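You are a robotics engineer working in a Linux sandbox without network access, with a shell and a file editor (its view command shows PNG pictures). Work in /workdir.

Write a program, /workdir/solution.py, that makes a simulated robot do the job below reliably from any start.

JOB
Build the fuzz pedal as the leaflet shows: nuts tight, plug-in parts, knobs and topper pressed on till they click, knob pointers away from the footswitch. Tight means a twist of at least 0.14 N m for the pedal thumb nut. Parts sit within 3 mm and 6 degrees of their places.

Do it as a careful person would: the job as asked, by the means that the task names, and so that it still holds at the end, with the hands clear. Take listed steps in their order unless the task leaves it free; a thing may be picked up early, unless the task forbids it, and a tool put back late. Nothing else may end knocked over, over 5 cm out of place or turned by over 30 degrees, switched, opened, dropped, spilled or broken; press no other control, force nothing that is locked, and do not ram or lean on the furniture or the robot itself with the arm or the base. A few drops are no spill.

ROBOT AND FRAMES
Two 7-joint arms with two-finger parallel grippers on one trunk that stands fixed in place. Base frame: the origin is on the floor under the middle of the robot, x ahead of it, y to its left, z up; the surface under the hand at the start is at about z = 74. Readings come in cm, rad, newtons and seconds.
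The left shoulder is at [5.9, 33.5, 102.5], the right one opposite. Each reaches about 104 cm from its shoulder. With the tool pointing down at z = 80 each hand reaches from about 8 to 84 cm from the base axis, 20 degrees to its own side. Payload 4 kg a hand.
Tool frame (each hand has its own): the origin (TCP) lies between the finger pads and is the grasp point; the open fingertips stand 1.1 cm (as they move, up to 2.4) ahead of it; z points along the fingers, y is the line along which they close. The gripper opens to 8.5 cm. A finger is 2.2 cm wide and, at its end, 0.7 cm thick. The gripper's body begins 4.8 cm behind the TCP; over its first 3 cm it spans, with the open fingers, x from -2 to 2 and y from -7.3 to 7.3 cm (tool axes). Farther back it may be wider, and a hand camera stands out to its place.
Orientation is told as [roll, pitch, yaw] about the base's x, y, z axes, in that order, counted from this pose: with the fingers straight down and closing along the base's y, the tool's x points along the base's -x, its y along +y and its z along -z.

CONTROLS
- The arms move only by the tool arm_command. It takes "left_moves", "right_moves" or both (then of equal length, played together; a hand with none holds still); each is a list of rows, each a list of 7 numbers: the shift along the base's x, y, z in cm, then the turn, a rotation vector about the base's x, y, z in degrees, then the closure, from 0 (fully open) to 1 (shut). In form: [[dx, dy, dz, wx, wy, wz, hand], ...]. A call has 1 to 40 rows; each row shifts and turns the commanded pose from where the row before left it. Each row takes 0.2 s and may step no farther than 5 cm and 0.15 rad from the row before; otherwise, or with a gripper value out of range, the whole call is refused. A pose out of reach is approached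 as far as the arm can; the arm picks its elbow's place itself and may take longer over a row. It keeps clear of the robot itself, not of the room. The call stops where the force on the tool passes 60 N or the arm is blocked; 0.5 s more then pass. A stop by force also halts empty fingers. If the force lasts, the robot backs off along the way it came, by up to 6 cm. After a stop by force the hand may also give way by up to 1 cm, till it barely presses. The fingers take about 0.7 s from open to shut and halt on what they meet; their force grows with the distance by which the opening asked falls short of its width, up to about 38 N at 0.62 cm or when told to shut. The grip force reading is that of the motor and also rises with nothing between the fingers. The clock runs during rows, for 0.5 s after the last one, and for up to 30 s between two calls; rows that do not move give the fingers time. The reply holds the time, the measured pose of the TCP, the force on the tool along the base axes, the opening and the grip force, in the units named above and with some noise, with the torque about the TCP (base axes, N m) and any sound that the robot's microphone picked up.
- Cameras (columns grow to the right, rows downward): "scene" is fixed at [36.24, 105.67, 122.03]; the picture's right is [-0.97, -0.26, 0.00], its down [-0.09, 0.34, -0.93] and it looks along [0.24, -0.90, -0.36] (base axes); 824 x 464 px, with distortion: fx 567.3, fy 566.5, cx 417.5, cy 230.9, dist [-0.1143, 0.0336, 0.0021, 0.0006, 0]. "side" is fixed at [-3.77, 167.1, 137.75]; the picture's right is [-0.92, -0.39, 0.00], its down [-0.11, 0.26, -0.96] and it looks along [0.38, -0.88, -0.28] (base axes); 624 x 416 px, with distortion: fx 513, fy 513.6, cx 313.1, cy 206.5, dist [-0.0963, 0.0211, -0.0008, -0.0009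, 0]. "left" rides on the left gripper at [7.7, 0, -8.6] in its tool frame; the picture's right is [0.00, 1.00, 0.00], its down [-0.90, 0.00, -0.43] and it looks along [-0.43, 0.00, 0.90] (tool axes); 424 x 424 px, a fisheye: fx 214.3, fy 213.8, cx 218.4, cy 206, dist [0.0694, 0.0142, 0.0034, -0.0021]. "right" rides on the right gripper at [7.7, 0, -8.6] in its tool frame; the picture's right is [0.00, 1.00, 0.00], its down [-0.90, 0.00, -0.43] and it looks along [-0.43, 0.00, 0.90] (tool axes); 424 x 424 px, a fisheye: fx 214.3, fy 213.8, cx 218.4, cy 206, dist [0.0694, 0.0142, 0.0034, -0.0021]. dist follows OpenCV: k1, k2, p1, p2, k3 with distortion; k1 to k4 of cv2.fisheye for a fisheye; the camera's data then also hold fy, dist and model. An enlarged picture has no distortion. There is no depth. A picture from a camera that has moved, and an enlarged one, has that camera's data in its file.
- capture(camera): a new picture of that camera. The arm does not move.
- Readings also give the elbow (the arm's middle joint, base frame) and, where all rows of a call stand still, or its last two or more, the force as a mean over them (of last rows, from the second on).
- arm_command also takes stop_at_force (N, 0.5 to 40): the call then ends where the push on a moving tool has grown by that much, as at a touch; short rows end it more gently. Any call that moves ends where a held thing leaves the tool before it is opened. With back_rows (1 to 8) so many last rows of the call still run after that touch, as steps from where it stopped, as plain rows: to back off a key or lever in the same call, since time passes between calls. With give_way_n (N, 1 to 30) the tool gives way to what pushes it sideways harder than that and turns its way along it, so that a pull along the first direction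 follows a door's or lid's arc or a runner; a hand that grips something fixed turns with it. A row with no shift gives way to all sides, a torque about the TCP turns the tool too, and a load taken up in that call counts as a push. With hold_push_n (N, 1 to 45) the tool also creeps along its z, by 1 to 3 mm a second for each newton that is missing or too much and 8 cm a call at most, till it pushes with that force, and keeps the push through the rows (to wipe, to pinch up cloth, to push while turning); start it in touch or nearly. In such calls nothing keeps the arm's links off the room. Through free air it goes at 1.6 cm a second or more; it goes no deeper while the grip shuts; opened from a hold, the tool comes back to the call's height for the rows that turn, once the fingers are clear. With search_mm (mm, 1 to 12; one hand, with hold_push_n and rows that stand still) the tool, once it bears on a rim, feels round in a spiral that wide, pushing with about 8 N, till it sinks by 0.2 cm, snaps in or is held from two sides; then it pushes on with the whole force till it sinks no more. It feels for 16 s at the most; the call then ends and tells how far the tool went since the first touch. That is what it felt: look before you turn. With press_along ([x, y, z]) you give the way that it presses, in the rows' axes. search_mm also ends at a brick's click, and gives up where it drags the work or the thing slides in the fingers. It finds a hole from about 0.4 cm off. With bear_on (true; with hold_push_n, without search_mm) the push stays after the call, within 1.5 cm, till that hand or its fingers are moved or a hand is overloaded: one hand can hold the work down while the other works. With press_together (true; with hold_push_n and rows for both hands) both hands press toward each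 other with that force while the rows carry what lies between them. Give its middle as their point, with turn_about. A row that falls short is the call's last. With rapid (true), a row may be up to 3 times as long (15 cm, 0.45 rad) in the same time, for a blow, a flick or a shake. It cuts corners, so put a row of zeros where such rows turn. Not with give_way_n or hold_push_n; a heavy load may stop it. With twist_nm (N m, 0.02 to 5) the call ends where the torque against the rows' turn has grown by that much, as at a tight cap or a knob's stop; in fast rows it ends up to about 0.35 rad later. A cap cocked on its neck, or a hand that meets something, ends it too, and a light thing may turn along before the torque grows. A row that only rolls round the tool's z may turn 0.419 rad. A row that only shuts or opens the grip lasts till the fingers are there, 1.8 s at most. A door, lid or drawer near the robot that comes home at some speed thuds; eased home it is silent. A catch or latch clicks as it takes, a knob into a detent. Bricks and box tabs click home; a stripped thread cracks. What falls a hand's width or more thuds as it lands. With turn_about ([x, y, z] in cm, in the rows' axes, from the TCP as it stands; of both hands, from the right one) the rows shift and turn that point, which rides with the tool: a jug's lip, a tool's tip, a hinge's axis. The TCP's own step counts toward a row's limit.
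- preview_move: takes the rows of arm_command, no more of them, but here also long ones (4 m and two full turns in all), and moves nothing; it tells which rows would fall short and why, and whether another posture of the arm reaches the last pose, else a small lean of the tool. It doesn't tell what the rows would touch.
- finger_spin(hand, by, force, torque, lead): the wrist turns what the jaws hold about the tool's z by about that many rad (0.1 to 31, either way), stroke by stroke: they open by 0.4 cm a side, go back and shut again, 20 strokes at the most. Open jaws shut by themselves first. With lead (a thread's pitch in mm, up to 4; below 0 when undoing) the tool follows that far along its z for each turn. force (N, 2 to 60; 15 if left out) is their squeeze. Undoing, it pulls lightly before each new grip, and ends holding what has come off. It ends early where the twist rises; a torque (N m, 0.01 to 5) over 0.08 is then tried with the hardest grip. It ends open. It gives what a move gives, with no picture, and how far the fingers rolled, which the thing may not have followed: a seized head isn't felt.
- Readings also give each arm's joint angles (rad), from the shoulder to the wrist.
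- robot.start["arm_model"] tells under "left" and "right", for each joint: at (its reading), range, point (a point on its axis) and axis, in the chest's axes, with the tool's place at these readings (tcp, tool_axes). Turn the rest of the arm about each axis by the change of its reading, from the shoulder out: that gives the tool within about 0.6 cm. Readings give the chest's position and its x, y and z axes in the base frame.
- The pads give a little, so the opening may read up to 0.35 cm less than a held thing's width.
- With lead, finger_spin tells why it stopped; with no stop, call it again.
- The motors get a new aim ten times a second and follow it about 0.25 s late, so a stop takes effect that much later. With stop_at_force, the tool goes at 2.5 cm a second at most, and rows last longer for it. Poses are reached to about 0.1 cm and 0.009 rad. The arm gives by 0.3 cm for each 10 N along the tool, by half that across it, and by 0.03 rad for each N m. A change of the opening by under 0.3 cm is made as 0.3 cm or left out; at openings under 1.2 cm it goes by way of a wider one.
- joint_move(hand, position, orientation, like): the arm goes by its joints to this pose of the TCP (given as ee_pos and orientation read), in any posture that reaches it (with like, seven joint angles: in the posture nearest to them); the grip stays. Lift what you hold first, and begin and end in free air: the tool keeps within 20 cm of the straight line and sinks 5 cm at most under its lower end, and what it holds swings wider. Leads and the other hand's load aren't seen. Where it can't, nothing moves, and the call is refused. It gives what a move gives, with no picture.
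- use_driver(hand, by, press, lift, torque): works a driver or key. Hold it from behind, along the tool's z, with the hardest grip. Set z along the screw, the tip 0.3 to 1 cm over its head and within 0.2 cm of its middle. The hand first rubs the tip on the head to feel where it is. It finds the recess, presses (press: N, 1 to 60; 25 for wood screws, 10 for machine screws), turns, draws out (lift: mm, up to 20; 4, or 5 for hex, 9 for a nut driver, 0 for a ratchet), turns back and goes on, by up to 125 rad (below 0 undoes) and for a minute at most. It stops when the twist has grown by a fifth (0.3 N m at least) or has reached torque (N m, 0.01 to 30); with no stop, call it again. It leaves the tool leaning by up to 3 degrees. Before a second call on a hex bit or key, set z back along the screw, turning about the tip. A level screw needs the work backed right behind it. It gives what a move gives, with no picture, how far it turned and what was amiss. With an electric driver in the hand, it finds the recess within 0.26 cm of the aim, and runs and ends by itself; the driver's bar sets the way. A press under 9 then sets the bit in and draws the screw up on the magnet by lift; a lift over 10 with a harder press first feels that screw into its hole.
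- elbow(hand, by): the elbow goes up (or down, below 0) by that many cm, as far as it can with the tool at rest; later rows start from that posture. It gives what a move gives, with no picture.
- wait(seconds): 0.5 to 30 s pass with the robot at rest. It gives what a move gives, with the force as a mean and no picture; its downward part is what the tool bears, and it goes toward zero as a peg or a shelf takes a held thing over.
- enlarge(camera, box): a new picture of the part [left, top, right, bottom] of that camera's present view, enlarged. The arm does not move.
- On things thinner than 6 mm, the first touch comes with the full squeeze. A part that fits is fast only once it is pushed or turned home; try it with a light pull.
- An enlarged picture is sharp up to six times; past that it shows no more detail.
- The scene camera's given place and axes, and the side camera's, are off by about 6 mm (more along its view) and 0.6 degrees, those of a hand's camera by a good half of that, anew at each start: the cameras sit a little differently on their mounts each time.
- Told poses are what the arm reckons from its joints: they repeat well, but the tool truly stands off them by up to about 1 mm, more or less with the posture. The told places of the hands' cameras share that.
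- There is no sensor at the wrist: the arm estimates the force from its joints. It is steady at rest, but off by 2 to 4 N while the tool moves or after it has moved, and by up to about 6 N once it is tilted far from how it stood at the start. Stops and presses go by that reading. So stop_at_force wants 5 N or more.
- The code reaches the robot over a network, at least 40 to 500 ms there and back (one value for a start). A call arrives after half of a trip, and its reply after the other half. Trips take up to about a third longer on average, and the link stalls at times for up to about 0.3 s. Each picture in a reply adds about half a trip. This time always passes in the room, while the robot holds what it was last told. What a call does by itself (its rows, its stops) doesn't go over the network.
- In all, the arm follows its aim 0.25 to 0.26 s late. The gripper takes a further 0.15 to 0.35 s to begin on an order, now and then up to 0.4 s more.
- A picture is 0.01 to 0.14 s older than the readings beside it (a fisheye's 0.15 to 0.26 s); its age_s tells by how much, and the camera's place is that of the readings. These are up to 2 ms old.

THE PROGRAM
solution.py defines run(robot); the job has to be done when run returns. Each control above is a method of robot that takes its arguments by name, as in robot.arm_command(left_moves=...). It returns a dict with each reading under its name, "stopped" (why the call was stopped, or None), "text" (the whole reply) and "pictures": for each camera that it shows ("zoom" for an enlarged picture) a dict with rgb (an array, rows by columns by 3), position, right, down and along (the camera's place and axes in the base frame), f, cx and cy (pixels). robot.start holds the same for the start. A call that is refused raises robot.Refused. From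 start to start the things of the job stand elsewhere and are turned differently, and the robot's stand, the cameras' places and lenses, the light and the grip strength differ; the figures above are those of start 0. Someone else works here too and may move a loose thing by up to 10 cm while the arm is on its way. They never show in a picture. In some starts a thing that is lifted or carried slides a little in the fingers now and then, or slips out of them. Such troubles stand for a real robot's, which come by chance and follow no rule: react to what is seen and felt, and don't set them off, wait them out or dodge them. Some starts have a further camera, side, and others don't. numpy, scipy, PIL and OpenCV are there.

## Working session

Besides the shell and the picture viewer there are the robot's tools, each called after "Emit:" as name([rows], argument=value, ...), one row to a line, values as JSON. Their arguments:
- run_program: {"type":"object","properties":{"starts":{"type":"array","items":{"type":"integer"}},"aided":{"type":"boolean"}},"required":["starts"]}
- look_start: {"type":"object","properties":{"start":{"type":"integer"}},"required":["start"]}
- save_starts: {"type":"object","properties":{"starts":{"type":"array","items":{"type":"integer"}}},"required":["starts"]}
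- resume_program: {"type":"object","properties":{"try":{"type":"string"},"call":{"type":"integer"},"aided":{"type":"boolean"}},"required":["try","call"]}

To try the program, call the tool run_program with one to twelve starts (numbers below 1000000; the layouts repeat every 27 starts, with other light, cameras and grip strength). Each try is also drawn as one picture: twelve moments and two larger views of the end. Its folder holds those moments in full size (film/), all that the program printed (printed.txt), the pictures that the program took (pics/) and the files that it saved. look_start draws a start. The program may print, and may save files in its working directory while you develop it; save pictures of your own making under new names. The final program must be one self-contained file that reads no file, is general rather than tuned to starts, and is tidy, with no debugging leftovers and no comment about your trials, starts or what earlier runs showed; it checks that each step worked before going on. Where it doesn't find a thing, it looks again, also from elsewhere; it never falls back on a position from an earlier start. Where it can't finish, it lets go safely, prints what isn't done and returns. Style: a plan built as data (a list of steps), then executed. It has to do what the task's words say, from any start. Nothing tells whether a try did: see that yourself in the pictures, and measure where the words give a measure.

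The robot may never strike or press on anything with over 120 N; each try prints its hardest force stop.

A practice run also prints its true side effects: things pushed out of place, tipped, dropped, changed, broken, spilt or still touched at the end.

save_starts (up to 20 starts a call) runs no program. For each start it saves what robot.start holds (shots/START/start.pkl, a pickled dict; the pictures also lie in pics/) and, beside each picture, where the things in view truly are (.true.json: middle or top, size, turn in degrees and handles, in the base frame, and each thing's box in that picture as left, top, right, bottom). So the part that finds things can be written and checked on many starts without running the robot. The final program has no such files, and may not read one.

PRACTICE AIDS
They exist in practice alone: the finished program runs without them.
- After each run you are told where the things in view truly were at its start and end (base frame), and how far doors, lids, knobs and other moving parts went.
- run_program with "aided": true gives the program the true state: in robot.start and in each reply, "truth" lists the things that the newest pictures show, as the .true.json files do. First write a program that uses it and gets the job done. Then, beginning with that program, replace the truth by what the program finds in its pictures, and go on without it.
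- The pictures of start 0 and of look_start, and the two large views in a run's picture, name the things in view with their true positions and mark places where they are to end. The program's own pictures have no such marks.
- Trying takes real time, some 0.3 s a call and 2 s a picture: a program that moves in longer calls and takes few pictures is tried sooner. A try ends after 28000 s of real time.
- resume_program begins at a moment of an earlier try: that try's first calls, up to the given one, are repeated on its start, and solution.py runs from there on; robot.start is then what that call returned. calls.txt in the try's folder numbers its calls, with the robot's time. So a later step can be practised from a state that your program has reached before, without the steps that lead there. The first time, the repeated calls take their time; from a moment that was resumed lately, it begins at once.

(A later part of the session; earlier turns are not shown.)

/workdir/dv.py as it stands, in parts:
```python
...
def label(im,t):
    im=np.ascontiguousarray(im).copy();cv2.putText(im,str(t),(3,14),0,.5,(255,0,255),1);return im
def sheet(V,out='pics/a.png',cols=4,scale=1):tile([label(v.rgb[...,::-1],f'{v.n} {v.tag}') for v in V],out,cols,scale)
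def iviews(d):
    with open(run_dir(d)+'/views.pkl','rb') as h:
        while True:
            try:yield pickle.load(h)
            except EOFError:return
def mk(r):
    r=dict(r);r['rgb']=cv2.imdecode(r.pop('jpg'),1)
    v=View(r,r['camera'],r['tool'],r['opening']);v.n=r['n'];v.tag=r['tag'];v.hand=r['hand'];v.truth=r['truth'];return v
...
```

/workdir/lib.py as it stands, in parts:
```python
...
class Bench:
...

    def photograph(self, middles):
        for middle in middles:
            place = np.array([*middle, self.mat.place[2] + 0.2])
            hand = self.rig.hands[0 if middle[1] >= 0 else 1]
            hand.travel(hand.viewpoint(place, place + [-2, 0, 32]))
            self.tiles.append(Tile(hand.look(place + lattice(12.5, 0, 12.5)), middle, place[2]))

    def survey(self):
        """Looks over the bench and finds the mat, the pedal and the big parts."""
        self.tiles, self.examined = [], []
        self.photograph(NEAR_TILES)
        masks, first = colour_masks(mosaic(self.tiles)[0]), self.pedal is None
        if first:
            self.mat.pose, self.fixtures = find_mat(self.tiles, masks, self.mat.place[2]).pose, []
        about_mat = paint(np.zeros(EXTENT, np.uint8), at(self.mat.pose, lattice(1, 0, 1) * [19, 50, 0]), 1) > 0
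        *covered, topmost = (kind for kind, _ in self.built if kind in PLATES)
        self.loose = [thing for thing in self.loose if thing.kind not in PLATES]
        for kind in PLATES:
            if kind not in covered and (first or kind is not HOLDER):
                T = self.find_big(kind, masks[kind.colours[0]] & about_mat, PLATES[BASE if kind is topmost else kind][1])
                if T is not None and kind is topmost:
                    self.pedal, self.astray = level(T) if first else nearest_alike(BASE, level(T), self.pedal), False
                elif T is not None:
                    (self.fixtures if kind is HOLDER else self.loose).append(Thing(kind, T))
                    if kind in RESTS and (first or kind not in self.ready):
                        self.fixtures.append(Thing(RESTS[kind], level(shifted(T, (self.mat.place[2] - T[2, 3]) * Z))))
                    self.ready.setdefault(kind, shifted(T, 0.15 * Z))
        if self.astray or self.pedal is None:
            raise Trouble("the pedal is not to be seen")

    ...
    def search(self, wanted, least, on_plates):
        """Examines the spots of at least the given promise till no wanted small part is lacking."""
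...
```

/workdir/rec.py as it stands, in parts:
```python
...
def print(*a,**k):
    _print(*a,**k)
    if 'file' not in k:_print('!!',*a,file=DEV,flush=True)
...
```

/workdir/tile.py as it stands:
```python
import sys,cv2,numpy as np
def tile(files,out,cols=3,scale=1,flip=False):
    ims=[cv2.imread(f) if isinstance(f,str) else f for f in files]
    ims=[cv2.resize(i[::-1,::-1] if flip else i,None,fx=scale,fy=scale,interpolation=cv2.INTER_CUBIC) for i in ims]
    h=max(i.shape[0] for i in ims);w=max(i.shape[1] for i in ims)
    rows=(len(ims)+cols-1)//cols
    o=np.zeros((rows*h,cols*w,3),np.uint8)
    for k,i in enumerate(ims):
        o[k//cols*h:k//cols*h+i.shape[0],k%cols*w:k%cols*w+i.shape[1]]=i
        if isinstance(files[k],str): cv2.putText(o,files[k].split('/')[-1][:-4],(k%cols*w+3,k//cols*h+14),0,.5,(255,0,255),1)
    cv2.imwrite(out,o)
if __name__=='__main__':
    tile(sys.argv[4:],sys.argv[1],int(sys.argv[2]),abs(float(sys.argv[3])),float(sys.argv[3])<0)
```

Emit:
run_program(starts=[162,163,164,165,166,167,168,169,170,171,172,173], aided=true)

```text
start 162: the program ran to its end; ended at 1242 s after 563 calls; force stops 0; side effects: none; picture: runs/032_start162/film.png
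truly, at the start (base frame, cm): pedal base middle [72.5, -2.5, 78.3], turned -90.0 degrees; board spacer middle [66.3, 46.9, 74.6], turned -177.0 degrees; board spacer middle [53.7, 34.3, 75.7], turned -49.0 degrees; board spacer middle [55.1, 27.9, 75.7], turned 88.0 degrees; board spacer middle [51.0, 14.1, 74.6], turned -90.0 degrees; fuzz circuit board middle [74.0, 14.5, 78.3], turned -90.0 degrees; block battery middle [59.7, -29.0, 75.9], turned -149.0 degrees; pedal wall frame middle [73.5, -20.0, 77.1], turned -90.0 degrees; pedal face plate middle [74.0, 30.5, 77.3], turned -90.0 degrees; germanium transistor middle [52.9, 7.0, 75.6], turned 87.0 degrees; germanium transistor middle [52.1, -11.1, 74.5], turned 64.0 degrees; clipping module middle [55.2, -6.5, 75.7], turned 18.0 degrees; pedal thumb nut middle [61.2, 8.9, 75.7], turned 140.0 degrees; pedal thumb nut middle [60.0, -15.0, 75.7], turned -41.0 degrees; pedal thumb nut middle [57.8, -0.7, 75.7], turned 170.0 degrees; pedal thumb nut middle [53.4, -1.9, 75.7], turned 151.0 degrees
truly, at the end (base frame, cm): pedal base middle [72.5, -2.5, 78.3], turned -90.0 degrees; board spacer middle [65.6, -7.6, 76.8], turned 143.0 degrees; board spacer middle [65.6, 2.5, 76.8], turned -126.0 degrees; board spacer middle [79.6, -7.6, 76.8], turned 20.0 degrees; board spacer middle [79.5, 2.4, 76.8], turned 143.0 degrees; fuzz circuit board middle [72.6, -2.5, 79.7], turned -90.0 degrees; block battery middle [59.7, -29.0, 75.9], turned -149.0 degrees; pedal wall frame middle [72.6, -2.6, 78.2], turned -90.0 degrees; pedal face plate middle [72.6, -2.5, 81.4], turned -90.0 degrees; germanium transistor middle [52.9, 7.0, 75.6], turned 87.0 degrees; germanium transistor middle [52.1, -11.1, 74.5], turned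 64.0 degrees; clipping module middle [73.2, -2.5, 78.6], turned 90.0 degrees; pedal thumb nut middle [61.2, 8.9, 75.7], turned 140.0 degrees; pedal thumb nut middle [60.0, -15.0, 75.7], turned -41.0 degrees; pedal thumb nut middle [57.8, -0.7, 75.7], turned 170.0 degrees; pedal thumb nut middle [53.4, -1.9, 75.7], turned 151.0 degrees
dropped on purpose: circuit board
Trying to lay the circuit board: the left hand was stopped on its way: let fall for practice.
dropped on purpose: module
Trying to press the module: let fall for practice.
made way for module
dropped on purpose: face plate
Trying to lay the face plate: the left hand was stopped on its way: let fall for practice.
built

start 163: the program ran to its end; ended at 963 s after 469 calls; force stops 0; side effects: none; picture: runs/032_start163/film.png
truly, at the start (base frame, cm): pedal base middle [72.5, -12.5, 78.3], turned -90.0 degrees; board spacer middle [72.5, 37.9, 74.6], turned 140.0 degrees; board spacer middle [59.3, 33.1, 74.6], turned -89.0 degrees; board spacer middle [54.3, 18.2, 75.7], turned -134.0 degrees; board spacer middle [53.9, -7.5, 75.7], turned 99.0 degrees; fuzz circuit board middle [74.0, 4.5, 78.3], turned -90.0 degrees; block battery middle [82.8, -45.6, 75.9], turned -105.0 degrees; pedal wall frame middle [73.5, -30.0, 77.1], turned -90.0 degrees; pedal face plate middle [74.0, 20.5, 77.3], turned -90.0 degrees; germanium transistor middle [56.5, -4.0, 75.6], turned 19.0 degrees; germanium transistor middle [54.6, -34.2, 75.6], turned -17.0 degrees; clipping module middle [51.7, -24.2, 75.1], turned 146.0 degrees; pedal thumb nut middle [59.2, 7.7, 75.7], turned 26.0 degrees; pedal thumb nut middle [60.6, -12.1, 75.7], turned -37.0 degrees; pedal thumb nut middle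 [56.2, 12.8, 75.7], turned 131.0 degrees; pedal thumb nut middle [53.2, 0.6, 75.7], turned -53.0 degrees
truly, at the end (base frame, cm): pedal base middle [71.0, -15.4, 78.3], turned -89.0 degrees; board spacer middle [64.1, -20.4, 76.8], turned 77.0 degrees; board spacer middle [64.0, -10.5, 76.8], turned -85.0 degrees; board spacer middle [78.1, -20.3, 76.8], turned -112.0 degrees; board spacer middle [78.0, -10.2, 76.8], turned 57.0 degrees; fuzz circuit board middle [71.1, -15.3, 79.7], turned -89.0 degrees; block battery middle [82.8, -45.6, 75.9], turned -105.0 degrees; pedal wall frame middle [71.1, -15.2, 78.2], turned -89.0 degrees; pedal face plate middle [71.1, -15.4, 81.4], turned -89.0 degrees; germanium transistor middle [56.5, -4.0, 75.6], turned 19.0 degrees; germanium transistor middle [54.6, -34.2, 75.6], turned -17.0 degrees; clipping module middle [71.7, -15.4, 78.6], turned 91.0 degrees; pedal thumb nut middle [59.2, 7.7, 75.7], turned 26.0 degrees; pedal thumb nut middle [60.6, -12.1, 75.7], turned -37.0 degrees; pedal thumb nut middle [56.2, 12.8, 75.7], turned 131.0 degrees; pedal thumb nut middle [53.3, 0.6, 75.7], turned -53.0 degrees
dropped on purpose: circuit board
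Trying to lay the circuit board: the right hand was stopped on its way: let fall for practice.
dropped on purpose: black knob
Trying to press the black knob: let fall for practice.
made way for black knob
built

start 164: the program ran to its end; ended at 1124 s after 571 calls; force stops 0; side effects: none; picture: runs/032_start164/film.png
truly, at the start (base frame, cm): pedal base middle [72.5, -2.5, 78.3], turned -90.0 degrees; board spacer middle [62.5, 30.3, 75.7], turned -176.0 degrees; board spacer middle [74.5, 41.9, 74.6], turned 172.0 degrees; board spacer middle [57.5, 24.9, 75.7], turned -90.0 degrees; board spacer middle [61.6, 0.0, 75.7], turned -127.0 degrees; fuzz circuit board middle [74.0, 14.5, 78.3], turned -90.0 degrees; block battery middle [52.5, -27.0, 75.8], turned -135.0 degrees; pedal wall frame middle [74.4, -27.3, 77.1], turned 91.0 degrees; pedal face plate middle [74.0, 30.5, 77.3], turned -90.0 degrees; germanium transistor middle [60.8, 15.8, 75.6], turned 20.0 degrees; clipping module middle [56.3, -7.0, 75.7], turned -180.0 degrees; pedal thumb nut middle [59.5, 7.8, 75.7], turned 85.0 degrees; pedal thumb nut middle [65.2, -13.4, 75.7], turned 112.0 degrees; pedal thumb nut middle [55.9, 20.5, 75.7], turned -157.0 degrees; pedal thumb nut middle [62.0, 21.0, 75.7], turned 126.0 degrees; pedal knob middle [88.0, -24.5, 75.0], turned -88.0 degrees
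truly, at the end (base frame, cm): pedal base middle [68.3, -2.8, 78.3], turned -92.0 degrees; board spacer middle [61.6, 2.5, 76.8], turned -4.0 degrees; board spacer middle [61.2, -7.4, 76.8], turned 170.0 degrees; board spacer middle [75.1, -8.0, 76.8], turned -122.0 degrees; board spacer middle [75.5, 2.0, 76.8], turned -113.0 degrees; fuzz circuit board middle [68.4, -2.8, 79.7], turned -92.0 degrees; block battery middle [52.4, -27.0, 75.8], turned -134.0 degrees; pedal wall frame middle [68.4, -2.8, 78.2], turned 88.0 degrees; pedal face plate middle [68.3, -2.7, 81.4], turned -92.0 degrees; germanium transistor middle [60.8, 15.7, 75.6], turned -58.0 degrees; germanium transistor middle [59.1, 11.8, 75.6], turned 55.0 degrees; clipping module middle [69.0, -2.8, 78.6], turned 88.0 degrees; pedal thumb nut middle [59.5, 7.8, 75.7], turned 85.0 degrees; pedal thumb nut middle [65.2, -13.0, 75.7], turned 111.0 degrees; pedal thumb nut middle [55.9, 20.5, 75.7], turned -157.0 degrees; pedal thumb nut middle [62.0, 21.0, 75.7], turned 126.0 degrees
Trying to lay the circuit board: the left hand was stopped on its way: stopped in row 5 (left hand): the held thing left the tool; the commanded pose is now the measured one.
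dropped on purpose: wall frame
Trying to lay the wall frame: the right hand was stopped on its way: let fall for practice.
Trying to lay the wall frame: the wall frame does not go into its seat.
dropped on purpose: black knob
Trying to press the black knob: let fall for practice.
made way for black knob
built

start 165: the program ran to its end; ended at 1461 s after 666 calls; force stops 0; side effects: none; picture: runs/032_start165/film.png
truly, at the start (base frame, cm): pedal base middle [72.5, -7.5, 78.3], turned -90.0 degrees; board spacer middle [55.3, 31.3, 75.7], turned 115.0 degrees; board spacer middle [58.5, 34.0, 74.6], turned 81.0 degrees; board spacer middle [54.8, 20.2, 75.7], turned 116.0 degrees; board spacer middle [55.9, 14.6, 75.7], turned -94.0 degrees; fuzz circuit board middle [74.0, 9.5, 78.3], turned -90.0 degrees; block battery middle [60.8, -30.4, 75.9], turned 26.0 degrees; pedal wall frame middle [73.5, -25.0, 77.1], turned -90.0 degrees; pedal face plate middle [74.0, 25.5, 77.3], turned -90.0 degrees; germanium transistor middle [60.4, 15.7, 75.6], turned -40.0 degrees; germanium transistor middle [61.8, -2.5, 75.6], turned 102.0 degrees; clipping module middle [62.0, 4.3, 75.7], turned -107.0 degrees; pedal thumb nut middle [52.0, 13.6, 74.6], turned 25.0 degrees; pedal thumb nut middle [61.6, 11.4, 75.7], turned 23.0 degrees; pedal thumb nut middle [50.2, 5.4, 74.6], turned 22.0 degrees; pedal thumb nut middle [57.8, 2.7, 75.7], turned -73.0 degrees
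truly, at the end (base frame, cm): pedal base middle [72.5, -7.5, 78.3], turned -90.0 degrees; board spacer middle [65.5, -2.5, 76.8], turned -66.0 degrees; board spacer middle [79.5, -12.5, 76.8], turned 68.0 degrees; board spacer middle [79.5, -2.5, 76.8], turned 178.0 degrees; fuzz circuit board middle [72.5, -7.5, 79.7], turned -90.0 degrees; block battery middle [60.8, -30.4, 75.9], turned 26.0 degrees; pedal wall frame middle [72.4, -7.5, 78.2], turned -90.0 degrees; pedal face plate middle [72.9, -7.0, 83.1], turned -91.0 degrees; germanium transistor middle [60.4, 15.7, 75.6], turned -7.0 degrees; germanium transistor middle [58.8, 22.9, 75.6], turned 91.0 degrees; clipping module middle [80.0, -20.2, 75.7], turned -107.0 degrees; pedal thumb nut middle [52.0, 13.6, 74.6], turned 25.0 degrees; pedal thumb nut middle [61.6, 11.4, 75.7], turned 23.0 degrees; pedal thumb nut middle [50.2, 5.4, 74.6], turned 22.0 degrees; pedal thumb nut middle [57.8, 2.7, 75.7], turned -73.0 degrees; pedal knob middle [75.5, -38.0, 76.0], turned -50.0 degrees
Trying to lay the spacer: the right hand was stopped on its way: stopped in row 6 (right hand): the held thing left the tool; the commanded pose is now the measured one.
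dropped on purpose: module
Trying to press the module: let fall for practice.
Trying to press the module: there is no way to take hold of the module.
Trying to press the module: there is no way to take hold of the module.
Trying to press the module: there is no way to take hold of the module.
Trying to press the module: there is no way to take hold of the module.
Trying to press the module: there is no way to take hold of the module.
Trying to press the module: there is no way to take hold of the module.
Trying to press the module: there is no way to take hold of the module.
FAILED 7 press the module
dropped on purpose: wall frame
Trying to lay the wall frame: the right hand was stopped on its way: let fall for practice.
dropped on purpose: face plate
Trying to lay the face plate: the left hand was stopped on its way: let fall for practice.
Trying to lay the face plate: no face plate is to be seen.
Trying to lay the face plate: no face plate is to be seen.
Trying to lay the face plate: no face plate is to be seen.
Trying to lay the face plate: no face plate is to be seen.
Trying to lay the face plate: no face plate is to be seen.
Trying to lay the face plate: no face plate is to be seen.
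Trying to lay the face plate: no face plate is to be seen.
FAILED 16 lay the face plate

start 166: the program ran to its end; ended at 1104 s after 532 calls; force stops 0; side effects: none; picture: runs/032_start166/film.png
truly, at the start (base frame, cm): pedal base middle [72.5, 2.5, 78.3], turned -90.0 degrees; board spacer middle [63.2, 35.8, 75.7], turned 135.0 degrees; board spacer middle [63.7, 48.7, 74.6], turned -109.0 degrees; board spacer middle [59.1, 30.6, 75.7], turned 175.0 degrees; board spacer middle [62.6, 15.2, 75.7], turned 50.0 degrees; fuzz circuit board middle [74.0, 19.5, 78.3], turned -90.0 degrees; block battery middle [76.7, -28.6, 75.9], turned -98.0 degrees; pedal wall frame middle [73.5, -15.0, 77.1], turned -90.0 degrees; pedal face plate middle [74.0, 35.5, 77.3], turned -90.0 degrees; clipping module middle [51.9, -7.8, 74.7], turned 89.0 degrees; pedal thumb nut middle [63.2, 21.2, 75.7], turned 35.0 degrees; pedal thumb nut middle [57.3, 4.2, 75.7], turned 7.0 degrees; pedal thumb nut middle [53.1, 0.8, 75.7], turned 44.0 degrees; pedal thumb nut middle [57.3, 8.7, 75.7], turned -144.0 degrees; pedal knob middle [84.1, -2.1, 76.0], turned 147.0 degrees; pedal knob middle [64.9, -29.6, 76.0], turned -116.0 degrees
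truly, at the end (base frame, cm): pedal base middle [72.6, -0.4, 78.3], turned -89.0 degrees; board spacer middle [65.5, 4.5, 76.8], turned 174.0 degrees; board spacer middle [65.7, -5.5, 76.8], turned 55.0 degrees; board spacer middle [79.8, -5.2, 76.8], turned -179.0 degrees; board spacer middle [79.5, 4.8, 76.8], turned 101.0 degrees; fuzz circuit board middle [72.6, -0.4, 79.7], turned -89.0 degrees; block battery middle [76.7, -28.6, 75.9], turned -98.0 degrees; pedal wall frame middle [72.6, -0.3, 78.2], turned -89.0 degrees; pedal face plate middle [72.6, -0.4, 81.4], turned -89.0 degrees; germanium transistor middle [58.6, -3.3, 75.6], turned -47.0 degrees; germanium transistor middle [53.0, 6.8, 75.6], turned -51.0 degrees; clipping module middle [73.2, -0.3, 78.6], turned 91.0 degrees; pedal thumb nut middle [63.2, 21.2, 75.7], turned 35.0 degrees; pedal thumb nut middle [57.3, 4.2, 75.7], turned 7.0 degrees; pedal thumb nut middle [53.1, 0.8, 75.7], turned 44.0 degrees; pedal thumb nut middle [57.3, 8.7, 75.7], turned -144.0 degrees
dropped on purpose: circuit board
Trying to lay the circuit board: the left hand was stopped on its way: let fall for practice.
dropped on purpose: module
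Trying to press the module: let fall for practice.
made way for module
dropped on purpose: black knob
Trying to make room: let fall for practice.
dropped on purpose: wall frame
Trying to lay the wall frame: the right hand was stopped on its way: let fall for practice.
built

start 167: the program ran to its end; ended at 1158 s after 595 calls; force stops 0; side effects: none; picture: runs/032_start167/film.png
truly, at the start (base frame, cm): pedal base middle [72.5, -2.5, 78.3], turned -90.0 degrees; board spacer middle [57.7, 39.5, 74.6], turned -180.0 degrees; board spacer middle [54.6, 43.5, 74.6], turned -109.0 degrees; board spacer middle [57.5, 24.9, 75.7], turned -90.0 degrees; board spacer middle [54.8, 14.5, 75.7], turned 128.0 degrees; fuzz circuit board middle [74.0, 14.5, 78.3], turned -90.0 degrees; block battery middle [53.4, -6.8, 75.9], turned 38.0 degrees; pedal wall frame middle [73.5, -20.0, 77.1], turned -90.0 degrees; pedal face plate middle [74.0, 30.5, 77.3], turned -90.0 degrees; germanium transistor middle [61.6, -24.7, 75.6], turned 80.0 degrees; germanium transistor middle [59.9, -12.9, 75.6], turned 5.0 degrees; clipping module middle [51.3, -25.4, 74.9], turned -113.0 degrees; pedal thumb nut middle [53.2, 20.8, 75.7], turned -21.0 degrees; pedal thumb nut middle [61.3, -17.6, 75.7], turned -87.0 degrees; pedal thumb nut middle [53.2, -19.1, 75.7], turned -106.0 degrees; pedal thumb nut middle [53.4, 9.3, 75.7], turned 112.0 degrees
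truly, at the end (base frame, cm): pedal base middle [69.8, -2.7, 78.3], turned -90.0 degrees; board spacer middle [62.9, 2.3, 76.8], turned 159.0 degrees; board spacer middle [62.8, -7.7, 76.8], turned -155.0 degrees; board spacer middle [76.7, -7.8, 76.8], turned -84.0 degrees; board spacer middle [76.9, 2.2, 76.8], turned 161.0 degrees; fuzz circuit board middle [69.8, -2.7, 79.7], turned -90.0 degrees; block battery middle [53.4, -6.8, 75.9], turned 38.0 degrees; pedal wall frame middle [69.7, -2.6, 78.2], turned -90.0 degrees; pedal face plate middle [69.7, -2.7, 81.4], turned -90.0 degrees; germanium transistor middle [61.6, -24.7, 75.6], turned 87.0 degrees; germanium transistor middle [66.7, -29.8, 75.6], turned -134.0 degrees; clipping module middle [70.4, -2.8, 78.6], turned -90.0 degrees; pedal thumb nut middle [53.2, 20.8, 75.7], turned -21.0 degrees; pedal thumb nut middle [61.3, -17.6, 75.7], turned -87.0 degrees; pedal thumb nut middle [53.2, -19.1, 75.7], turned -106.0 degrees; pedal thumb nut middle [53.4, 9.3, 75.7], turned 112.0 degrees
dropped on purpose: circuit board
Trying to lay the circuit board: the left hand was stopped on its way: let fall for practice.
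dropped on purpose: module
Trying to press the module: let fall for practice.
made way for module
Trying to lay the wall frame: the fingers did not get the wall frame.
dropped on purpose: wall frame
Trying to lay the wall frame: the right hand was stopped on its way: let fall for practice.
dropped on purpose: black knob
Trying to press the black knob: let fall for practice.
made way for black knob
built

start 168: the program ran to its end; ended at 1365 s after 593 calls; force stops 0; side effects: none; picture: runs/032_start168/film.png
truly, at the start (base frame, cm): pedal base middle [72.5, -12.5, 78.3], turned -90.0 degrees; board spacer middle [68.5, 36.0, 74.6], turned 179.0 degrees; board spacer middle [57.6, 29.7, 74.6], turned 110.0 degrees; board spacer middle [61.1, 15.0, 75.7], turned -54.0 degrees; board spacer middle [57.8, -6.4, 75.7], turned 91.0 degrees; fuzz circuit board middle [74.0, 4.5, 78.3], turned -90.0 degrees; block battery middle [57.8, -39.5, 75.9], turned -90.0 degrees; pedal wall frame middle [73.5, -30.0, 77.1], turned -90.0 degrees; pedal face plate middle [74.0, 20.5, 77.3], turned -90.0 degrees; germanium transistor middle [58.9, -17.3, 75.6], turned 98.0 degrees; clipping module middle [56.9, -33.6, 75.9], turned 0.0 degrees; pedal thumb nut middle [54.1, 8.9, 75.7], turned -46.0 degrees; pedal thumb nut middle [57.6, -10.4, 75.7], turned 96.0 degrees; pedal thumb nut middle [50.9, -18.7, 75.0], turned -95.0 degrees; pedal thumb nut middle [53.6, -4.1, 75.7], turned 16.0 degrees; pedal knob middle [84.4, -18.2, 76.0], turned -57.0 degrees
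truly, at the end (base frame, cm): pedal base middle [72.5, -12.5, 78.3], turned -90.0 degrees; board spacer middle [65.5, -17.6, 76.8], turned -160.0 degrees; board spacer middle [65.6, -7.6, 76.8], turned -35.0 degrees; board spacer middle [79.5, -7.6, 76.8], turned 66.0 degrees; fuzz circuit board middle [72.5, -12.6, 79.7], turned -90.0 degrees; block battery middle [57.8, -39.5, 75.9], turned -90.0 degrees; pedal wall frame middle [72.5, -12.6, 78.2], turned -90.0 degrees; pedal face plate middle [74.0, -11.3, 83.1], turned -86.0 degrees; germanium transistor middle [58.9, -17.3, 75.6], turned 109.0 degrees; germanium transistor middle [77.8, -45.2, 75.6], turned 123.0 degrees; clipping module middle [73.1, -12.6, 78.6], turned 90.0 degrees; pedal thumb nut middle [54.1, 8.9, 75.7], turned -46.0 degrees; pedal thumb nut middle [57.6, -10.4, 75.7], turned 96.0 degrees; pedal thumb nut middle [50.9, -18.7, 75.0], turned -95.0 degrees; pedal thumb nut middle [53.6, -4.1, 75.7], turned 16.0 degrees; pedal knob middle [84.4, -18.2, 76.0], turned -57.0 degrees
dropped on purpose: circuit board
Trying to lay the circuit board: the right hand was stopped on its way: let fall for practice.
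dropped on purpose: module
Trying to press the module: let fall for practice.
made way for module
dropped on purpose: wall frame
Trying to lay the wall frame: the right hand was stopped on its way: let fall for practice.
Trying to lay the wall frame: the fingers did not get the wall frame.
Trying to lay the wall frame: the fingers did not get the wall frame.
Trying to lay the wall frame: the fingers did not get the wall frame.
dropped on purpose: face plate
Trying to lay the face plate: the left hand was stopped on its way: let fall for practice.
Trying to lay the face plate: no face plate is to be seen.
Trying to lay the face plate: no face plate is to be seen.
Trying to lay the face plate: no face plate is to be seen.
Trying to lay the face plate: no face plate is to be seen.
Trying to lay the face plate: no face plate is to be seen.
Trying to lay the face plate: no face plate is to be seen.
Trying to lay the face plate: no face plate is to be seen.
FAILED 16 lay the face plate

start 169: the program ran to its end; ended at 1333 s after 550 calls; force stops 0; side effects: none; picture: runs/032_start169/film.png
truly, at the start (base frame, cm): pedal base middle [72.5, -2.5, 78.3], turned -90.0 degrees; board spacer middle [74.7, 43.7, 74.6], turned 22.0 degrees; board spacer middle [64.8, 44.1, 74.6], turned 57.0 degrees; board spacer middle [60.1, 26.1, 75.7], turned -64.0 degrees; board spacer middle [61.7, 16.6, 75.7], turned -70.0 degrees; fuzz circuit board middle [74.0, 14.5, 78.3], turned -90.0 degrees; block battery middle [51.3, -26.7, 75.3], turned -90.0 degrees; pedal wall frame middle [73.5, -20.0, 77.1], turned -90.0 degrees; pedal face plate middle [74.0, 30.5, 77.3], turned -90.0 degrees; germanium transistor middle [61.6, -5.5, 75.6], turned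 -45.0 degrees; germanium transistor middle [55.9, -7.8, 75.6], turned 123.0 degrees; clipping module middle [54.2, 7.4, 75.7], turned 54.0 degrees; pedal thumb nut middle [52.0, 23.8, 74.8], turned 63.0 degrees; pedal thumb nut middle [61.3, -14.2, 75.7], turned -9.0 degrees; pedal thumb nut middle [51.9, -0.8, 75.0], turned 88.0 degrees; pedal thumb nut middle [58.9, 4.6, 75.7], turned -6.0 degrees
truly, at the end (base frame, cm): pedal base middle [72.5, -2.5, 78.3], turned -90.0 degrees; board spacer middle [65.6, -7.5, 76.8], turned 22.0 degrees; board spacer middle [65.6, 2.5, 76.8], turned 61.0 degrees; board spacer middle [79.5, -7.6, 76.8], turned -68.0 degrees; board spacer middle [79.6, 2.4, 76.8], turned -104.0 degrees; fuzz circuit board middle [72.6, -2.6, 79.7], turned -90.0 degrees; block battery middle [51.3, -26.7, 75.3], turned -90.0 degrees; pedal wall frame middle [72.5, -2.6, 78.2], turned -90.0 degrees; pedal face plate middle [72.5, -2.5, 81.7], turned -90.0 degrees; germanium transistor middle [61.7, -5.5, 75.6], turned -1.0 degrees; germanium transistor middle [55.9, -7.8, 75.6], turned 150.0 degrees; clipping module middle [73.2, -2.5, 78.6], turned -90.0 degrees; pedal thumb nut middle [52.0, 23.8, 74.8], turned 63.0 degrees; pedal thumb nut middle [61.3, -14.2, 75.7], turned -9.0 degrees; pedal thumb nut middle [51.9, -0.8, 75.0], turned 88.0 degrees; pedal thumb nut middle [58.9, 4.6, 75.7], turned -6.0 degrees
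Trying to lay the spacer: the spacer is no longer where it was.
Trying to lay the circuit board: the circuit board did not come up: None.
dropped on purpose: circuit board
Trying to lay the circuit board: the left hand was stopped on its way: let fall for practice.
dropped on purpose: module
Trying to press the module: let fall for practice.
made way for module
dropped on purpose: face plate
Trying to lay the face plate: the left hand was stopped on its way: let fall for practice.
Trying to lay the face plate: no face plate is to be seen.
Trying to lay the face plate: no face plate is to be seen.
Trying to lay the face plate: no face plate is to be seen.
Trying to lay the face plate: no face plate is to be seen.
Trying to lay the face plate: no face plate is to be seen.
Trying to lay the face plate: no face plate is to be seen.
Trying to lay the face plate: no face plate is to be seen.
FAILED 16 lay the face plate

start 170: the program ran to its end; ended at 1844 s after 857 calls; force stops 0; side effects: none; picture: runs/032_start170/film.png
truly, at the start (base frame, cm): pedal base middle [72.5, -7.5, 78.3], turned -90.0 degrees; board spacer middle [60.9, 26.0, 75.7], turned 53.0 degrees; board spacer middle [67.2, 39.9, 74.6], turned -101.0 degrees; board spacer middle [53.3, 20.6, 75.7], turned 15.0 degrees; board spacer middle [51.6, -7.4, 74.6], turned 89.0 degrees; fuzz circuit board middle [74.0, 9.5, 78.3], turned -90.0 degrees; block battery middle [56.4, -31.1, 75.9], turned -6.0 degrees; pedal wall frame middle [73.5, -25.0, 77.1], turned -90.0 degrees; pedal face plate middle [74.0, 25.5, 77.3], turned -90.0 degrees; germanium transistor middle [52.3, -1.1, 74.8], turned -177.0 degrees; germanium transistor middle [61.3, -14.7, 75.6], turned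 -171.0 degrees; clipping module middle [51.5, -23.8, 75.1], turned 122.0 degrees; pedal thumb nut middle [54.8, 16.0, 75.7], turned 148.0 degrees; pedal thumb nut middle [57.2, 11.6, 75.7], turned 117.0 degrees; pedal thumb nut middle [53.6, -15.9, 75.7], turned 40.0 degrees; pedal thumb nut middle [61.2, -9.4, 75.7], turned 171.0 degrees
truly, at the end (base frame, cm): pedal base middle [72.5, -7.5, 78.3], turned -90.0 degrees; board spacer middle [79.5, -12.5, 76.8], turned 16.0 degrees; board spacer middle [65.6, -12.6, 76.8], turned -66.0 degrees; board spacer middle [65.5, -2.5, 76.8], turned -118.0 degrees; board spacer middle [79.6, -2.5, 76.8], turned -97.0 degrees; fuzz circuit board middle [72.5, -7.5, 79.7], turned -90.0 degrees; block battery middle [56.4, -31.1, 75.9], turned -6.0 degrees; pedal wall frame middle [72.4, -7.6, 78.2], turned -90.0 degrees; pedal face plate middle [72.6, -7.6, 81.4], turned -90.0 degrees; germanium transistor middle [50.4, -2.7, 74.5], turned 31.0 degrees; germanium transistor middle [58.3, -3.9, 75.6], turned 91.0 degrees; clipping module middle [73.1, -7.5, 78.6], turned 90.0 degrees; pedal thumb nut middle [54.8, 16.0, 75.7], turned 148.0 degrees; pedal thumb nut middle [57.2, 11.6, 75.7], turned 117.0 degrees; pedal thumb nut middle [53.6, -15.9, 75.7], turned 40.0 degrees; pedal thumb nut middle [61.2, -9.4, 75.7], turned 171.0 degrees
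Trying to lay the spacer: the spacer is no longer where it was.
dropped on purpose: module
Trying to press the module: let fall for practice.
made way for module
dropped on purpose: wall frame
Trying to lay the wall frame: the right hand was stopped on its way: let fall for practice.
Trying to lay the wall frame: the wall frame did not come up: stopped in row 3 (right hand): the held thing left the tool; the commanded pose is now the measured one.
dropped on purpose: face plate
Trying to lay the face plate: the left hand was stopped on its way: let fall for practice.
Trying to lay the face plate: no face plate is to be seen.
Trying to lay the face plate: the fingers met something on their way to the face plate.
Trying to lay the face plate: the fingers met something on their way to the face plate.
Trying to lay the face plate: the fingers met something on their way to the face plate.
Trying to lay the face plate: the fingers met something on their way to the face plate.
Trying to lay the face plate: the fingers met something on their way to the face plate.
Trying to lay the face plate: the fingers met something on their way to the face plate.
FAILED 16 lay the face plate

start 171: the program ran to its end; ended at 1882 s after 787 calls; force stops 0; side effects: none; picture: runs/032_start171/film.png
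truly, at the start (base frame, cm): pedal base middle [72.5, -7.5, 78.3], turned -90.0 degrees; board spacer middle [71.2, 41.2, 74.6], turned 22.0 degrees; board spacer middle [73.6, 37.3, 74.6], turned 158.0 degrees; board spacer middle [53.6, 23.1, 75.7], turned -152.0 degrees; board spacer middle [61.1, -11.4, 75.7], turned -122.0 degrees; fuzz circuit board middle [74.0, 9.5, 78.3], turned -90.0 degrees; block battery middle [56.1, -31.0, 75.9], turned -91.0 degrees; pedal wall frame middle [73.5, -25.0, 77.1], turned -90.0 degrees; pedal face plate middle [74.0, 25.5, 77.3], turned -90.0 degrees; clipping module middle [52.2, -11.9, 75.2], turned -180.0 degrees; pedal thumb nut middle [57.2, 0.0, 75.7], turned 1.0 degrees; pedal thumb nut middle [60.4, -22.0, 75.7], turned -9.0 degrees; pedal thumb nut middle [52.0, 2.1, 74.8], turned 62.0 degrees; pedal thumb nut middle [56.4, -4.6, 75.7], turned 108.0 degrees; pedal knob middle [88.7, -34.7, 74.9], turned 166.0 degrees; pedal knob middle [65.3, -45.1, 75.0], turned -170.0 degrees
truly, at the end (base frame, cm): pedal base middle [72.5, -7.6, 78.3], turned -89.0 degrees; board spacer middle [65.5, -2.6, 76.8], turned -68.0 degrees; board spacer middle [65.6, -12.6, 76.8], turned 111.0 degrees; board spacer middle [79.6, -12.5, 76.8], turned -121.0 degrees; board spacer middle [79.5, -2.6, 76.8], turned -36.0 degrees; fuzz circuit board middle [72.6, -7.7, 79.7], turned -90.0 degrees; block battery middle [56.1, -31.0, 75.9], turned -91.0 degrees; pedal wall frame middle [72.5, -7.7, 78.2], turned -90.0 degrees; pedal face plate middle [72.6, -7.6, 81.4], turned -89.0 degrees; germanium transistor middle [75.6, -39.0, 75.6], turned 166.0 degrees; germanium transistor middle [69.2, -34.3, 75.6], turned -178.0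 degrees; clipping module middle [73.2, -7.6, 78.6], turned 91.0 degrees; pedal thumb nut middle [57.2, 0.0, 75.7], turned 1.0 degrees; pedal thumb nut middle [60.4, -22.0, 75.7], turned -9.0 degrees; pedal thumb nut middle [52.0, 2.1, 74.8], turned 62.0 degrees; pedal thumb nut middle [56.4, -4.6, 75.7], turned 108.0 degrees
Trying to lay the spacer: the fingers did not get the spacer.
dropped on purpose: circuit board
Trying to lay the circuit board: the left hand was stopped on its way: let fall for practice.
dropped on purpose: module
Trying to press the module: let fall for practice.
made way for module
dropped on purpose: wall frame
Trying to lay the wall frame: the right hand was stopped on its way: let fall for practice.
dropped on purpose: face plate
Trying to lay the face plate: the left hand was stopped on its way: let fall for practice.
Trying to lay the face plate: the fingers met something on their way to the face plate.
Trying to lay the face plate: the fingers met something on their way to the face plate.
Trying to lay the face plate: the fingers met something on their way to the face plate.
Trying to lay the face plate: there is no way to take hold of the face plate.
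Trying to lay the face plate: there is no way to take hold of the face plate.
Trying to lay the face plate: the fingers met something on their way to the face plate.
Trying to lay the face plate: no face plate is to be seen.
FAILED 16 lay the face plate

start 172: the program ran to its end; ended at 1510 s after 656 calls; force stops 0; side effects: none; picture: runs/032_start172/film.png
truly, at the start (base frame, cm): pedal base middle [72.5, -7.5, 78.3], turned -90.0 degrees; board spacer middle [57.2, 41.1, 74.6], turned 12.0 degrees; board spacer middle [54.1, 30.1, 75.7], turned -146.0 degrees; board spacer middle [53.6, 21.8, 75.7], turned -30.0 degrees; board spacer middle [61.2, -1.4, 75.7], turned -18.0 degrees; fuzz circuit board middle [74.0, 9.5, 78.3], turned -90.0 degrees; block battery middle [53.2, -22.9, 75.9], turned 75.0 degrees; pedal wall frame middle [76.3, -26.2, 77.1], turned 100.0 degrees; pedal face plate middle [74.0, 25.5, 77.3], turned -90.0 degrees; germanium transistor middle [61.2, -14.3, 75.6], turned 4.0 degrees; germanium transistor middle [60.7, -18.6, 75.6], turned 106.0 degrees; clipping module middle [52.2, -7.7, 75.3], turned -126.0 degrees; pedal thumb nut middle [62.2, 7.0, 75.7], turned -154.0 degrees; pedal thumb nut middle [56.7, 7.5, 75.7], turned -61.0 degrees; pedal thumb nut middle [57.8, 16.5, 75.7], turned 47.0 degrees; pedal thumb nut middle [54.3, -29.0, 75.7], turned 50.0 degrees
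truly, at the end (base frame, cm): pedal base middle [72.5, -7.6, 78.3], turned -90.0 degrees; board spacer middle [65.5, -12.6, 76.8], turned 23.0 degrees; board spacer middle [65.5, -2.6, 76.8], turned -82.0 degrees; board spacer middle [79.6, -12.6, 76.8], turned 23.0 degrees; board spacer middle [79.5, -2.5, 76.8], turned 56.0 degrees; fuzz circuit board middle [72.6, -7.5, 79.7], turned -90.0 degrees; block battery middle [53.2, -22.9, 75.9], turned 76.0 degrees; pedal wall frame middle [72.6, -7.5, 78.2], turned 90.0 degrees; pedal face plate middle [72.5, -7.6, 81.4], turned -90.0 degrees; germanium transistor middle [61.2, -14.3, 75.6], turned 4.0 degrees; germanium transistor middle [60.7, -18.6, 75.6], turned 106.0 degrees; clipping module middle [73.2, -7.5, 78.6], turned 90.0 degrees; pedal thumb nut middle [62.2, 7.0, 75.7], turned -154.0 degrees; pedal thumb nut middle [56.7, 7.5, 75.7], turned -61.0 degrees; pedal thumb nut middle [57.8, 16.5, 75.7], turned 48.0 degrees; pedal thumb nut middle [54.3, -29.0, 75.7], turned 50.0 degrees
dropped on purpose: circuit board
Trying to lay the circuit board: the left hand was stopped on its way: let fall for practice.
Trying to press the module: the fingers did not get the module.
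Trying to press the module: the left hand was stopped on its way: stopped in row 9 (left hand): the held thing left the tool; the commanded pose is now the measured one.
dropped on purpose: wall frame
Trying to lay the wall frame: the right hand was stopped on its way: let fall for practice.
Trying to lay the wall frame: the fingers did not get the wall frame.
Trying to lay the wall frame: the fingers did not get the wall frame.
dropped on purpose: face plate
Trying to lay the face plate: the left hand was stopped on its way: let fall for practice.
built

start 173: the program ran to its end; ended at 1194 s after 573 calls; force stops 0; side effects: none; picture: runs/032_start173/film.png
truly, at the start (base frame, cm): pedal base middle [72.5, -2.5, 78.3], turned -90.0 degrees; board spacer middle [54.8, 43.7, 74.6], turned 82.0 degrees; board spacer middle [67.1, 44.9, 74.6], turned 141.0 degrees; board spacer middle [52.0, 29.0, 74.6], turned -95.0 degrees; board spacer middle [55.4, 10.8, 75.7], turned -18.0 degrees; fuzz circuit board middle [74.0, 14.5, 78.3], turned -90.0 degrees; block battery middle [52.2, -10.3, 75.7], turned -62.0 degrees; pedal wall frame middle [73.5, -20.0, 77.1], turned -90.0 degrees; pedal face plate middle [74.0, 30.5, 77.3], turned -90.0 degrees; germanium transistor middle [56.2, 6.5, 75.6], turned 152.0 degrees; germanium transistor middle [61.9, -6.7, 75.6], turned 118.0 degrees; clipping module middle [51.2, -6.1, 74.6], turned 115.0 degrees; pedal thumb nut middle [62.8, 7.1, 75.7], turned 42.0 degrees; pedal thumb nut middle [50.2, -20.5, 74.6], turned -9.0 degrees; pedal thumb nut middle [53.1, 3.2, 75.7], turned -82.0 degrees; pedal thumb nut middle [60.9, -0.6, 75.7], turned 146.0 degrees
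truly, at the end (base frame, cm): pedal base middle [72.5, -2.5, 78.3], turned -90.0 degrees; board spacer middle [65.5, -7.5, 76.8], turned 82.0 degrees; board spacer middle [65.6, 2.5, 76.8], turned -79.0 degrees; board spacer middle [79.5, -7.5, 76.8], turned -23.0 degrees; board spacer middle [79.5, 2.4, 76.8], turned -119.0 degrees; fuzz circuit board middle [72.6, -2.4, 79.7], turned -90.0 degrees; block battery middle [59.1, 23.4, 75.9], turned 90.0 degrees; pedal wall frame middle [72.5, -2.4, 78.2], turned -90.0 degrees; pedal face plate middle [72.6, -2.4, 81.4], turned -90.0 degrees; germanium transistor middle [56.2, 6.5, 75.6], turned 122.0 degrees; germanium transistor middle [61.9, -6.6, 75.6], turned 89.0 degrees; clipping module middle [73.2, -2.5, 78.6], turned 90.0 degrees; pedal thumb nut middle [62.8, 7.1, 75.7], turned 42.0 degrees; pedal thumb nut middle [50.2, -20.5, 74.6], turned -9.0 degrees; pedal thumb nut middle [53.1, 3.2, 75.7], turned -82.0 degrees; pedal thumb nut middle [60.9, -0.6, 75.7], turned 146.0 degrees
Trying to lay the spacer: the spacer is no longer where it was.
made way for module
dropped on purpose: module
Trying to press the module: let fall for practice.
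made way for module
dropped on purpose: wall frame
Trying to lay the wall frame: the right hand was stopped on its way: let fall for practice.
built
```

```bash
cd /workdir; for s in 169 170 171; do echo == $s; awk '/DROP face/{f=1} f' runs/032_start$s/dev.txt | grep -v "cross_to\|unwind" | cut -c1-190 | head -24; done
```

```text
== 169
DROP face plate at [72.803 -2.266 90.   ] row 18 of 21
!! Trying to lay the face plate: the left hand was stopped on its way: let fall for practice.
  492 t1178 set_opening<let_go l [72.79 -2.4  86.49] F [ 0.  -0.2 -0.2] w 1.29  
  493 t1179 let_go<free_hands l [72.34 -2.39 88.96] F [ 1.2 -0.8 -0.5] w 1.29  
STOCK call 520 lacking ['face plate']
STATE S520 call 520 real 2375 cpu 257
!! Trying to lay the face plate: no face plate is to be seen.
STOCK call 548 lacking ['face plate']
STATE S548 call 548 real 2479 cpu 282
!! Trying to lay the face plate: no face plate is to be seen.
!! Trying to lay the face plate: no face plate is to be seen.
!! Trying to lay the face plate: no face plate is to be seen.
!! Trying to lay the face plate: no face plate is to be seen.
!! Trying to lay the face plate: no face plate is to be seen.
!! Trying to lay the face plate: no face plate is to be seen.
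   T pedal base [72.5, -2.5, 78.3] -90.0 0
   T pedal face plate [72.5, -2.5, 81.7] -90.0 2
STATE 17 call 548 real 2479 cpu 282
!! FAILED 16 lay the face plate
== 170
DROP face plate at [72.67  -7.051 88.254] row 19 of 21
!! Trying to lay the face plate: the left hand was stopped on its way: let fall for practice.
  580 t1234 set_opening<let_go l [72.51 -6.79 86.54] F [-2.1  1.6 -2.2] w 1.27  
  581 t1235 let_go<free_hands l [72.12 -6.78 88.99] F [ 0.   0.6 -1.9] w 1.27  
STOCK call 614 lacking ['face plate']
STATE S614 call 614 real 2966 cpu 329
!! Trying to lay the face plate: no face plate is to be seen.
STOCK call 648 lacking []
STATE S648 call 648 real 3082 cpu 364
PICK face plate [74.338 -7.503 73.523] t20 l c5.6 -90/10>90/10 (-0.45,-0.45) w0.70 -> [73.981 25.447 72.231] t1
  651 fit confirm face plate 0.65 n96 d [ 0.1   -0.199 -0.006] r [ 0.6  0.1 -0. ] at [74.438 -7.702 73.517]
  652 t1398 steady<take_hold l [70.85 -7.67 84.94] F [-3.3  2.4  6.4] w 1.69  
  653 t1400 steady<take_hold l [71.07 -7.7  84.93] F [-3.6  4.1  9.8] w 1.72  
  654 t1401 descend<<genexpr> l [71.38 -7.78 84.87] F [-3.3  2.6 -1.3] w 1.77  stopped in row 3 (left hand): FORCE
  655 t1402 descend<<genexpr> l [71.46 -7.74 84.95] F [-1.6  2.1 -0.1] w 1.77  stopped in row 3 (left hand): FORCE
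!! Trying to lay the face plate: the fingers met something on their way to the face plate.
STOCK call 688 lacking []
STATE S688 call 688 real 3228 cpu 396
PICK face plate [74.11  -7.546 73.812] t16 l c3.4 -90/10>90/10 (-0.45,0.00) w0.70 -> [73.981 25.447 72.231] t1
  691 fit confirm face plate 0.45 n49 d [ 0.057 -0.12  -0.011] r [-0.4 -0.2  0.6] at [74.167 -7.666 73.801]
  692 t1488 steady<take_hold l [70.78 -7.69 84.78] F [-4.1  3.7  4.8] w 1.69  
  693 t1489 steady<take_hold l [70.69 -7.72 84.69] F [-4.1  4.6  9.5] w 1.72  
  694 t1490 descend<<genexpr> l [70.9  -7.74 84.72] F [-2.4  2.7 -1.6] w 1.72  stopped in row 3 (left hand): FORCE
  695 t1492 descend<<genexpr> l [71.02 -7.7  84.75] F [-2.3  3.7 -0.5] w 1.72  stopped in row 3 (left hand): FORCE
== 171
DROP face plate at [72.858 -7.148 88.285] row 19 of 21
!! Trying to lay the face plate: the left hand was stopped on its way: let fall for practice.
  523 t1186 set_opening<let_go l [72.8  -7.06 86.68] F [-0.2  2.1 -0.7] w 1.28  
  524 t1188 let_go<free_hands l [72.4  -7.05 89.15] F [-0.5  1.6  0.6] w 1.28  
STOCK call 557 lacking []
STATE S557 call 557 real 2348 cpu 300
PICK face plate [74.258 -7.669 73.79 ] t18 l c3.9 -89/9>90/10 (-0.15,-0.30) w0.70 -> [74.116 25.438 72.231] t1
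  560 fit confirm face plate 0.66 n109 d [-0.067 -0.174  0.097] r [ 0.6 -0.3  0.4] at [74.191 -7.843 73.887]
  561 t1293 steady<take_hold l [70.04 -7.51 84.43] F [0.1 1.2 0.5] w 1.67  
  562 t1295 steady<take_hold l [70.08 -7.56 84.35] F [0.6 1.5 0.1] w 1.67  
  563 t1296 descend<<genexpr> l [70.16 -7.56 83.64] F [-2.5  0.8  0.8] w 1.67  stopped in row 4 (left hand): FORCE
  564 t1298 descend<<genexpr> l [70.29 -7.63 83.44] F [-2.6  0.9  1.4] w 1.67  stopped in row 3 (left hand): FORCE
!! Trying to lay the face plate: the fingers met something on their way to the face plate.
STOCK call 597 lacking []
STATE S597 call 597 real 2532 cpu 343
PICK face plate [73.707 -7.354 74.471] t13 l c1.0 -89/10>90/13 (0.00,0.60) w0.70 -> [74.116 25.438 72.231] t1
  600 fit confirm face plate 0.58 n95 d [ 0.072 -0.205  0.042] r [-0.2 -0.1  1.6] at [73.779 -7.559 74.512]
  601 t1403 steady<take_hold l [71.07 -7.54 84.97] F [-1.7  2.   5.8] w 1.67  
  602 t1405 steady<take_hold l [71.22 -7.54 84.96] F [-2.   3.1 11.2] w 1.72  
  603 t1407 descend<<genexpr> l [71.46 -7.55 85.02] F [-0.3  1.4  2.7] w 1.72  stopped in row 3 (left hand): FORCE
  604 t1408 descend<<genexpr> l [71.85 -7.54 84.98] F [ 1.5  0.6 -0.4] w 1.72  stopped in row 4 (left hand): FORCE
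!! Trying to lay the face plate: the fingers met something on their way to the face plate.
STOCK call 637 lacking []
STATE S637 call 637 real 2729 cpu 385
```

```bash
cd /workdir && cat > t62.py <<'EOF'
from dv import *
import re
ims=[]
for s in (165,168,169,170,171):
    d=f'runs/032_start{s}';t=open(d+'/dev.txt').read();t=t[t.index('DROP face'):];n=int(re.search(r'STOCK call (\d+)',t)[1])
    R=[r for r in iviews(d) if n-45<r['n']<=n+12]
    print(s,n,[(r['n'],r['tag']) for r in R if r['tag']!='photograph'])
    V=[mk(r) for r in R if r['tag'] in('find_big','confirm')][-3:]
    if len(V)<3:V=([mk(r) for r in R if r['tag']=='photograph'][4:6]+V+V)[:3]
    ims+=[label(v.rgb[...,::-1],f'{s} {v.n} {v.tag}') for v in (V+V)[:3]]
tile(ims,'pics/a.png',3,.8)
EOF
python3 t62.py
```

```text
165 630 [(586, 'sight_pedal'), (588, 'confirm'), (620, 'find_big'), (622, 'find_big'), (624, 'find_big'), (626, 'find_big'), (628, 'find_big'), (630, 'find_big')]
168 557 [(514, 'sight_pedal'), (516, 'confirm'), (547, 'find_big'), (549, 'find_big'), (551, 'find_big'), (553, 'find_big'), (555, 'find_big'), (557, 'find_big')]
169 520 [(479, 'look_at_seat'), (482, 'sight_pedal'), (484, 'confirm'), (516, 'find_big'), (518, 'find_big'), (520, 'find_big')]
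170 614 [(570, 'sight_pedal'), (572, 'confirm'), (604, 'find_big'), (606, 'find_big'), (608, 'find_big'), (610, 'find_big'), (612, 'find_big'), (614, 'find_big')]
171 557 [(514, 'sight_pedal'), (516, 'confirm'), (547, 'find_big'), (549, 'find_big'), (551, 'find_big'), (553, 'find_big'), (555, 'find_big'), (557, 'find_big'), (560, 'confirm')]
```

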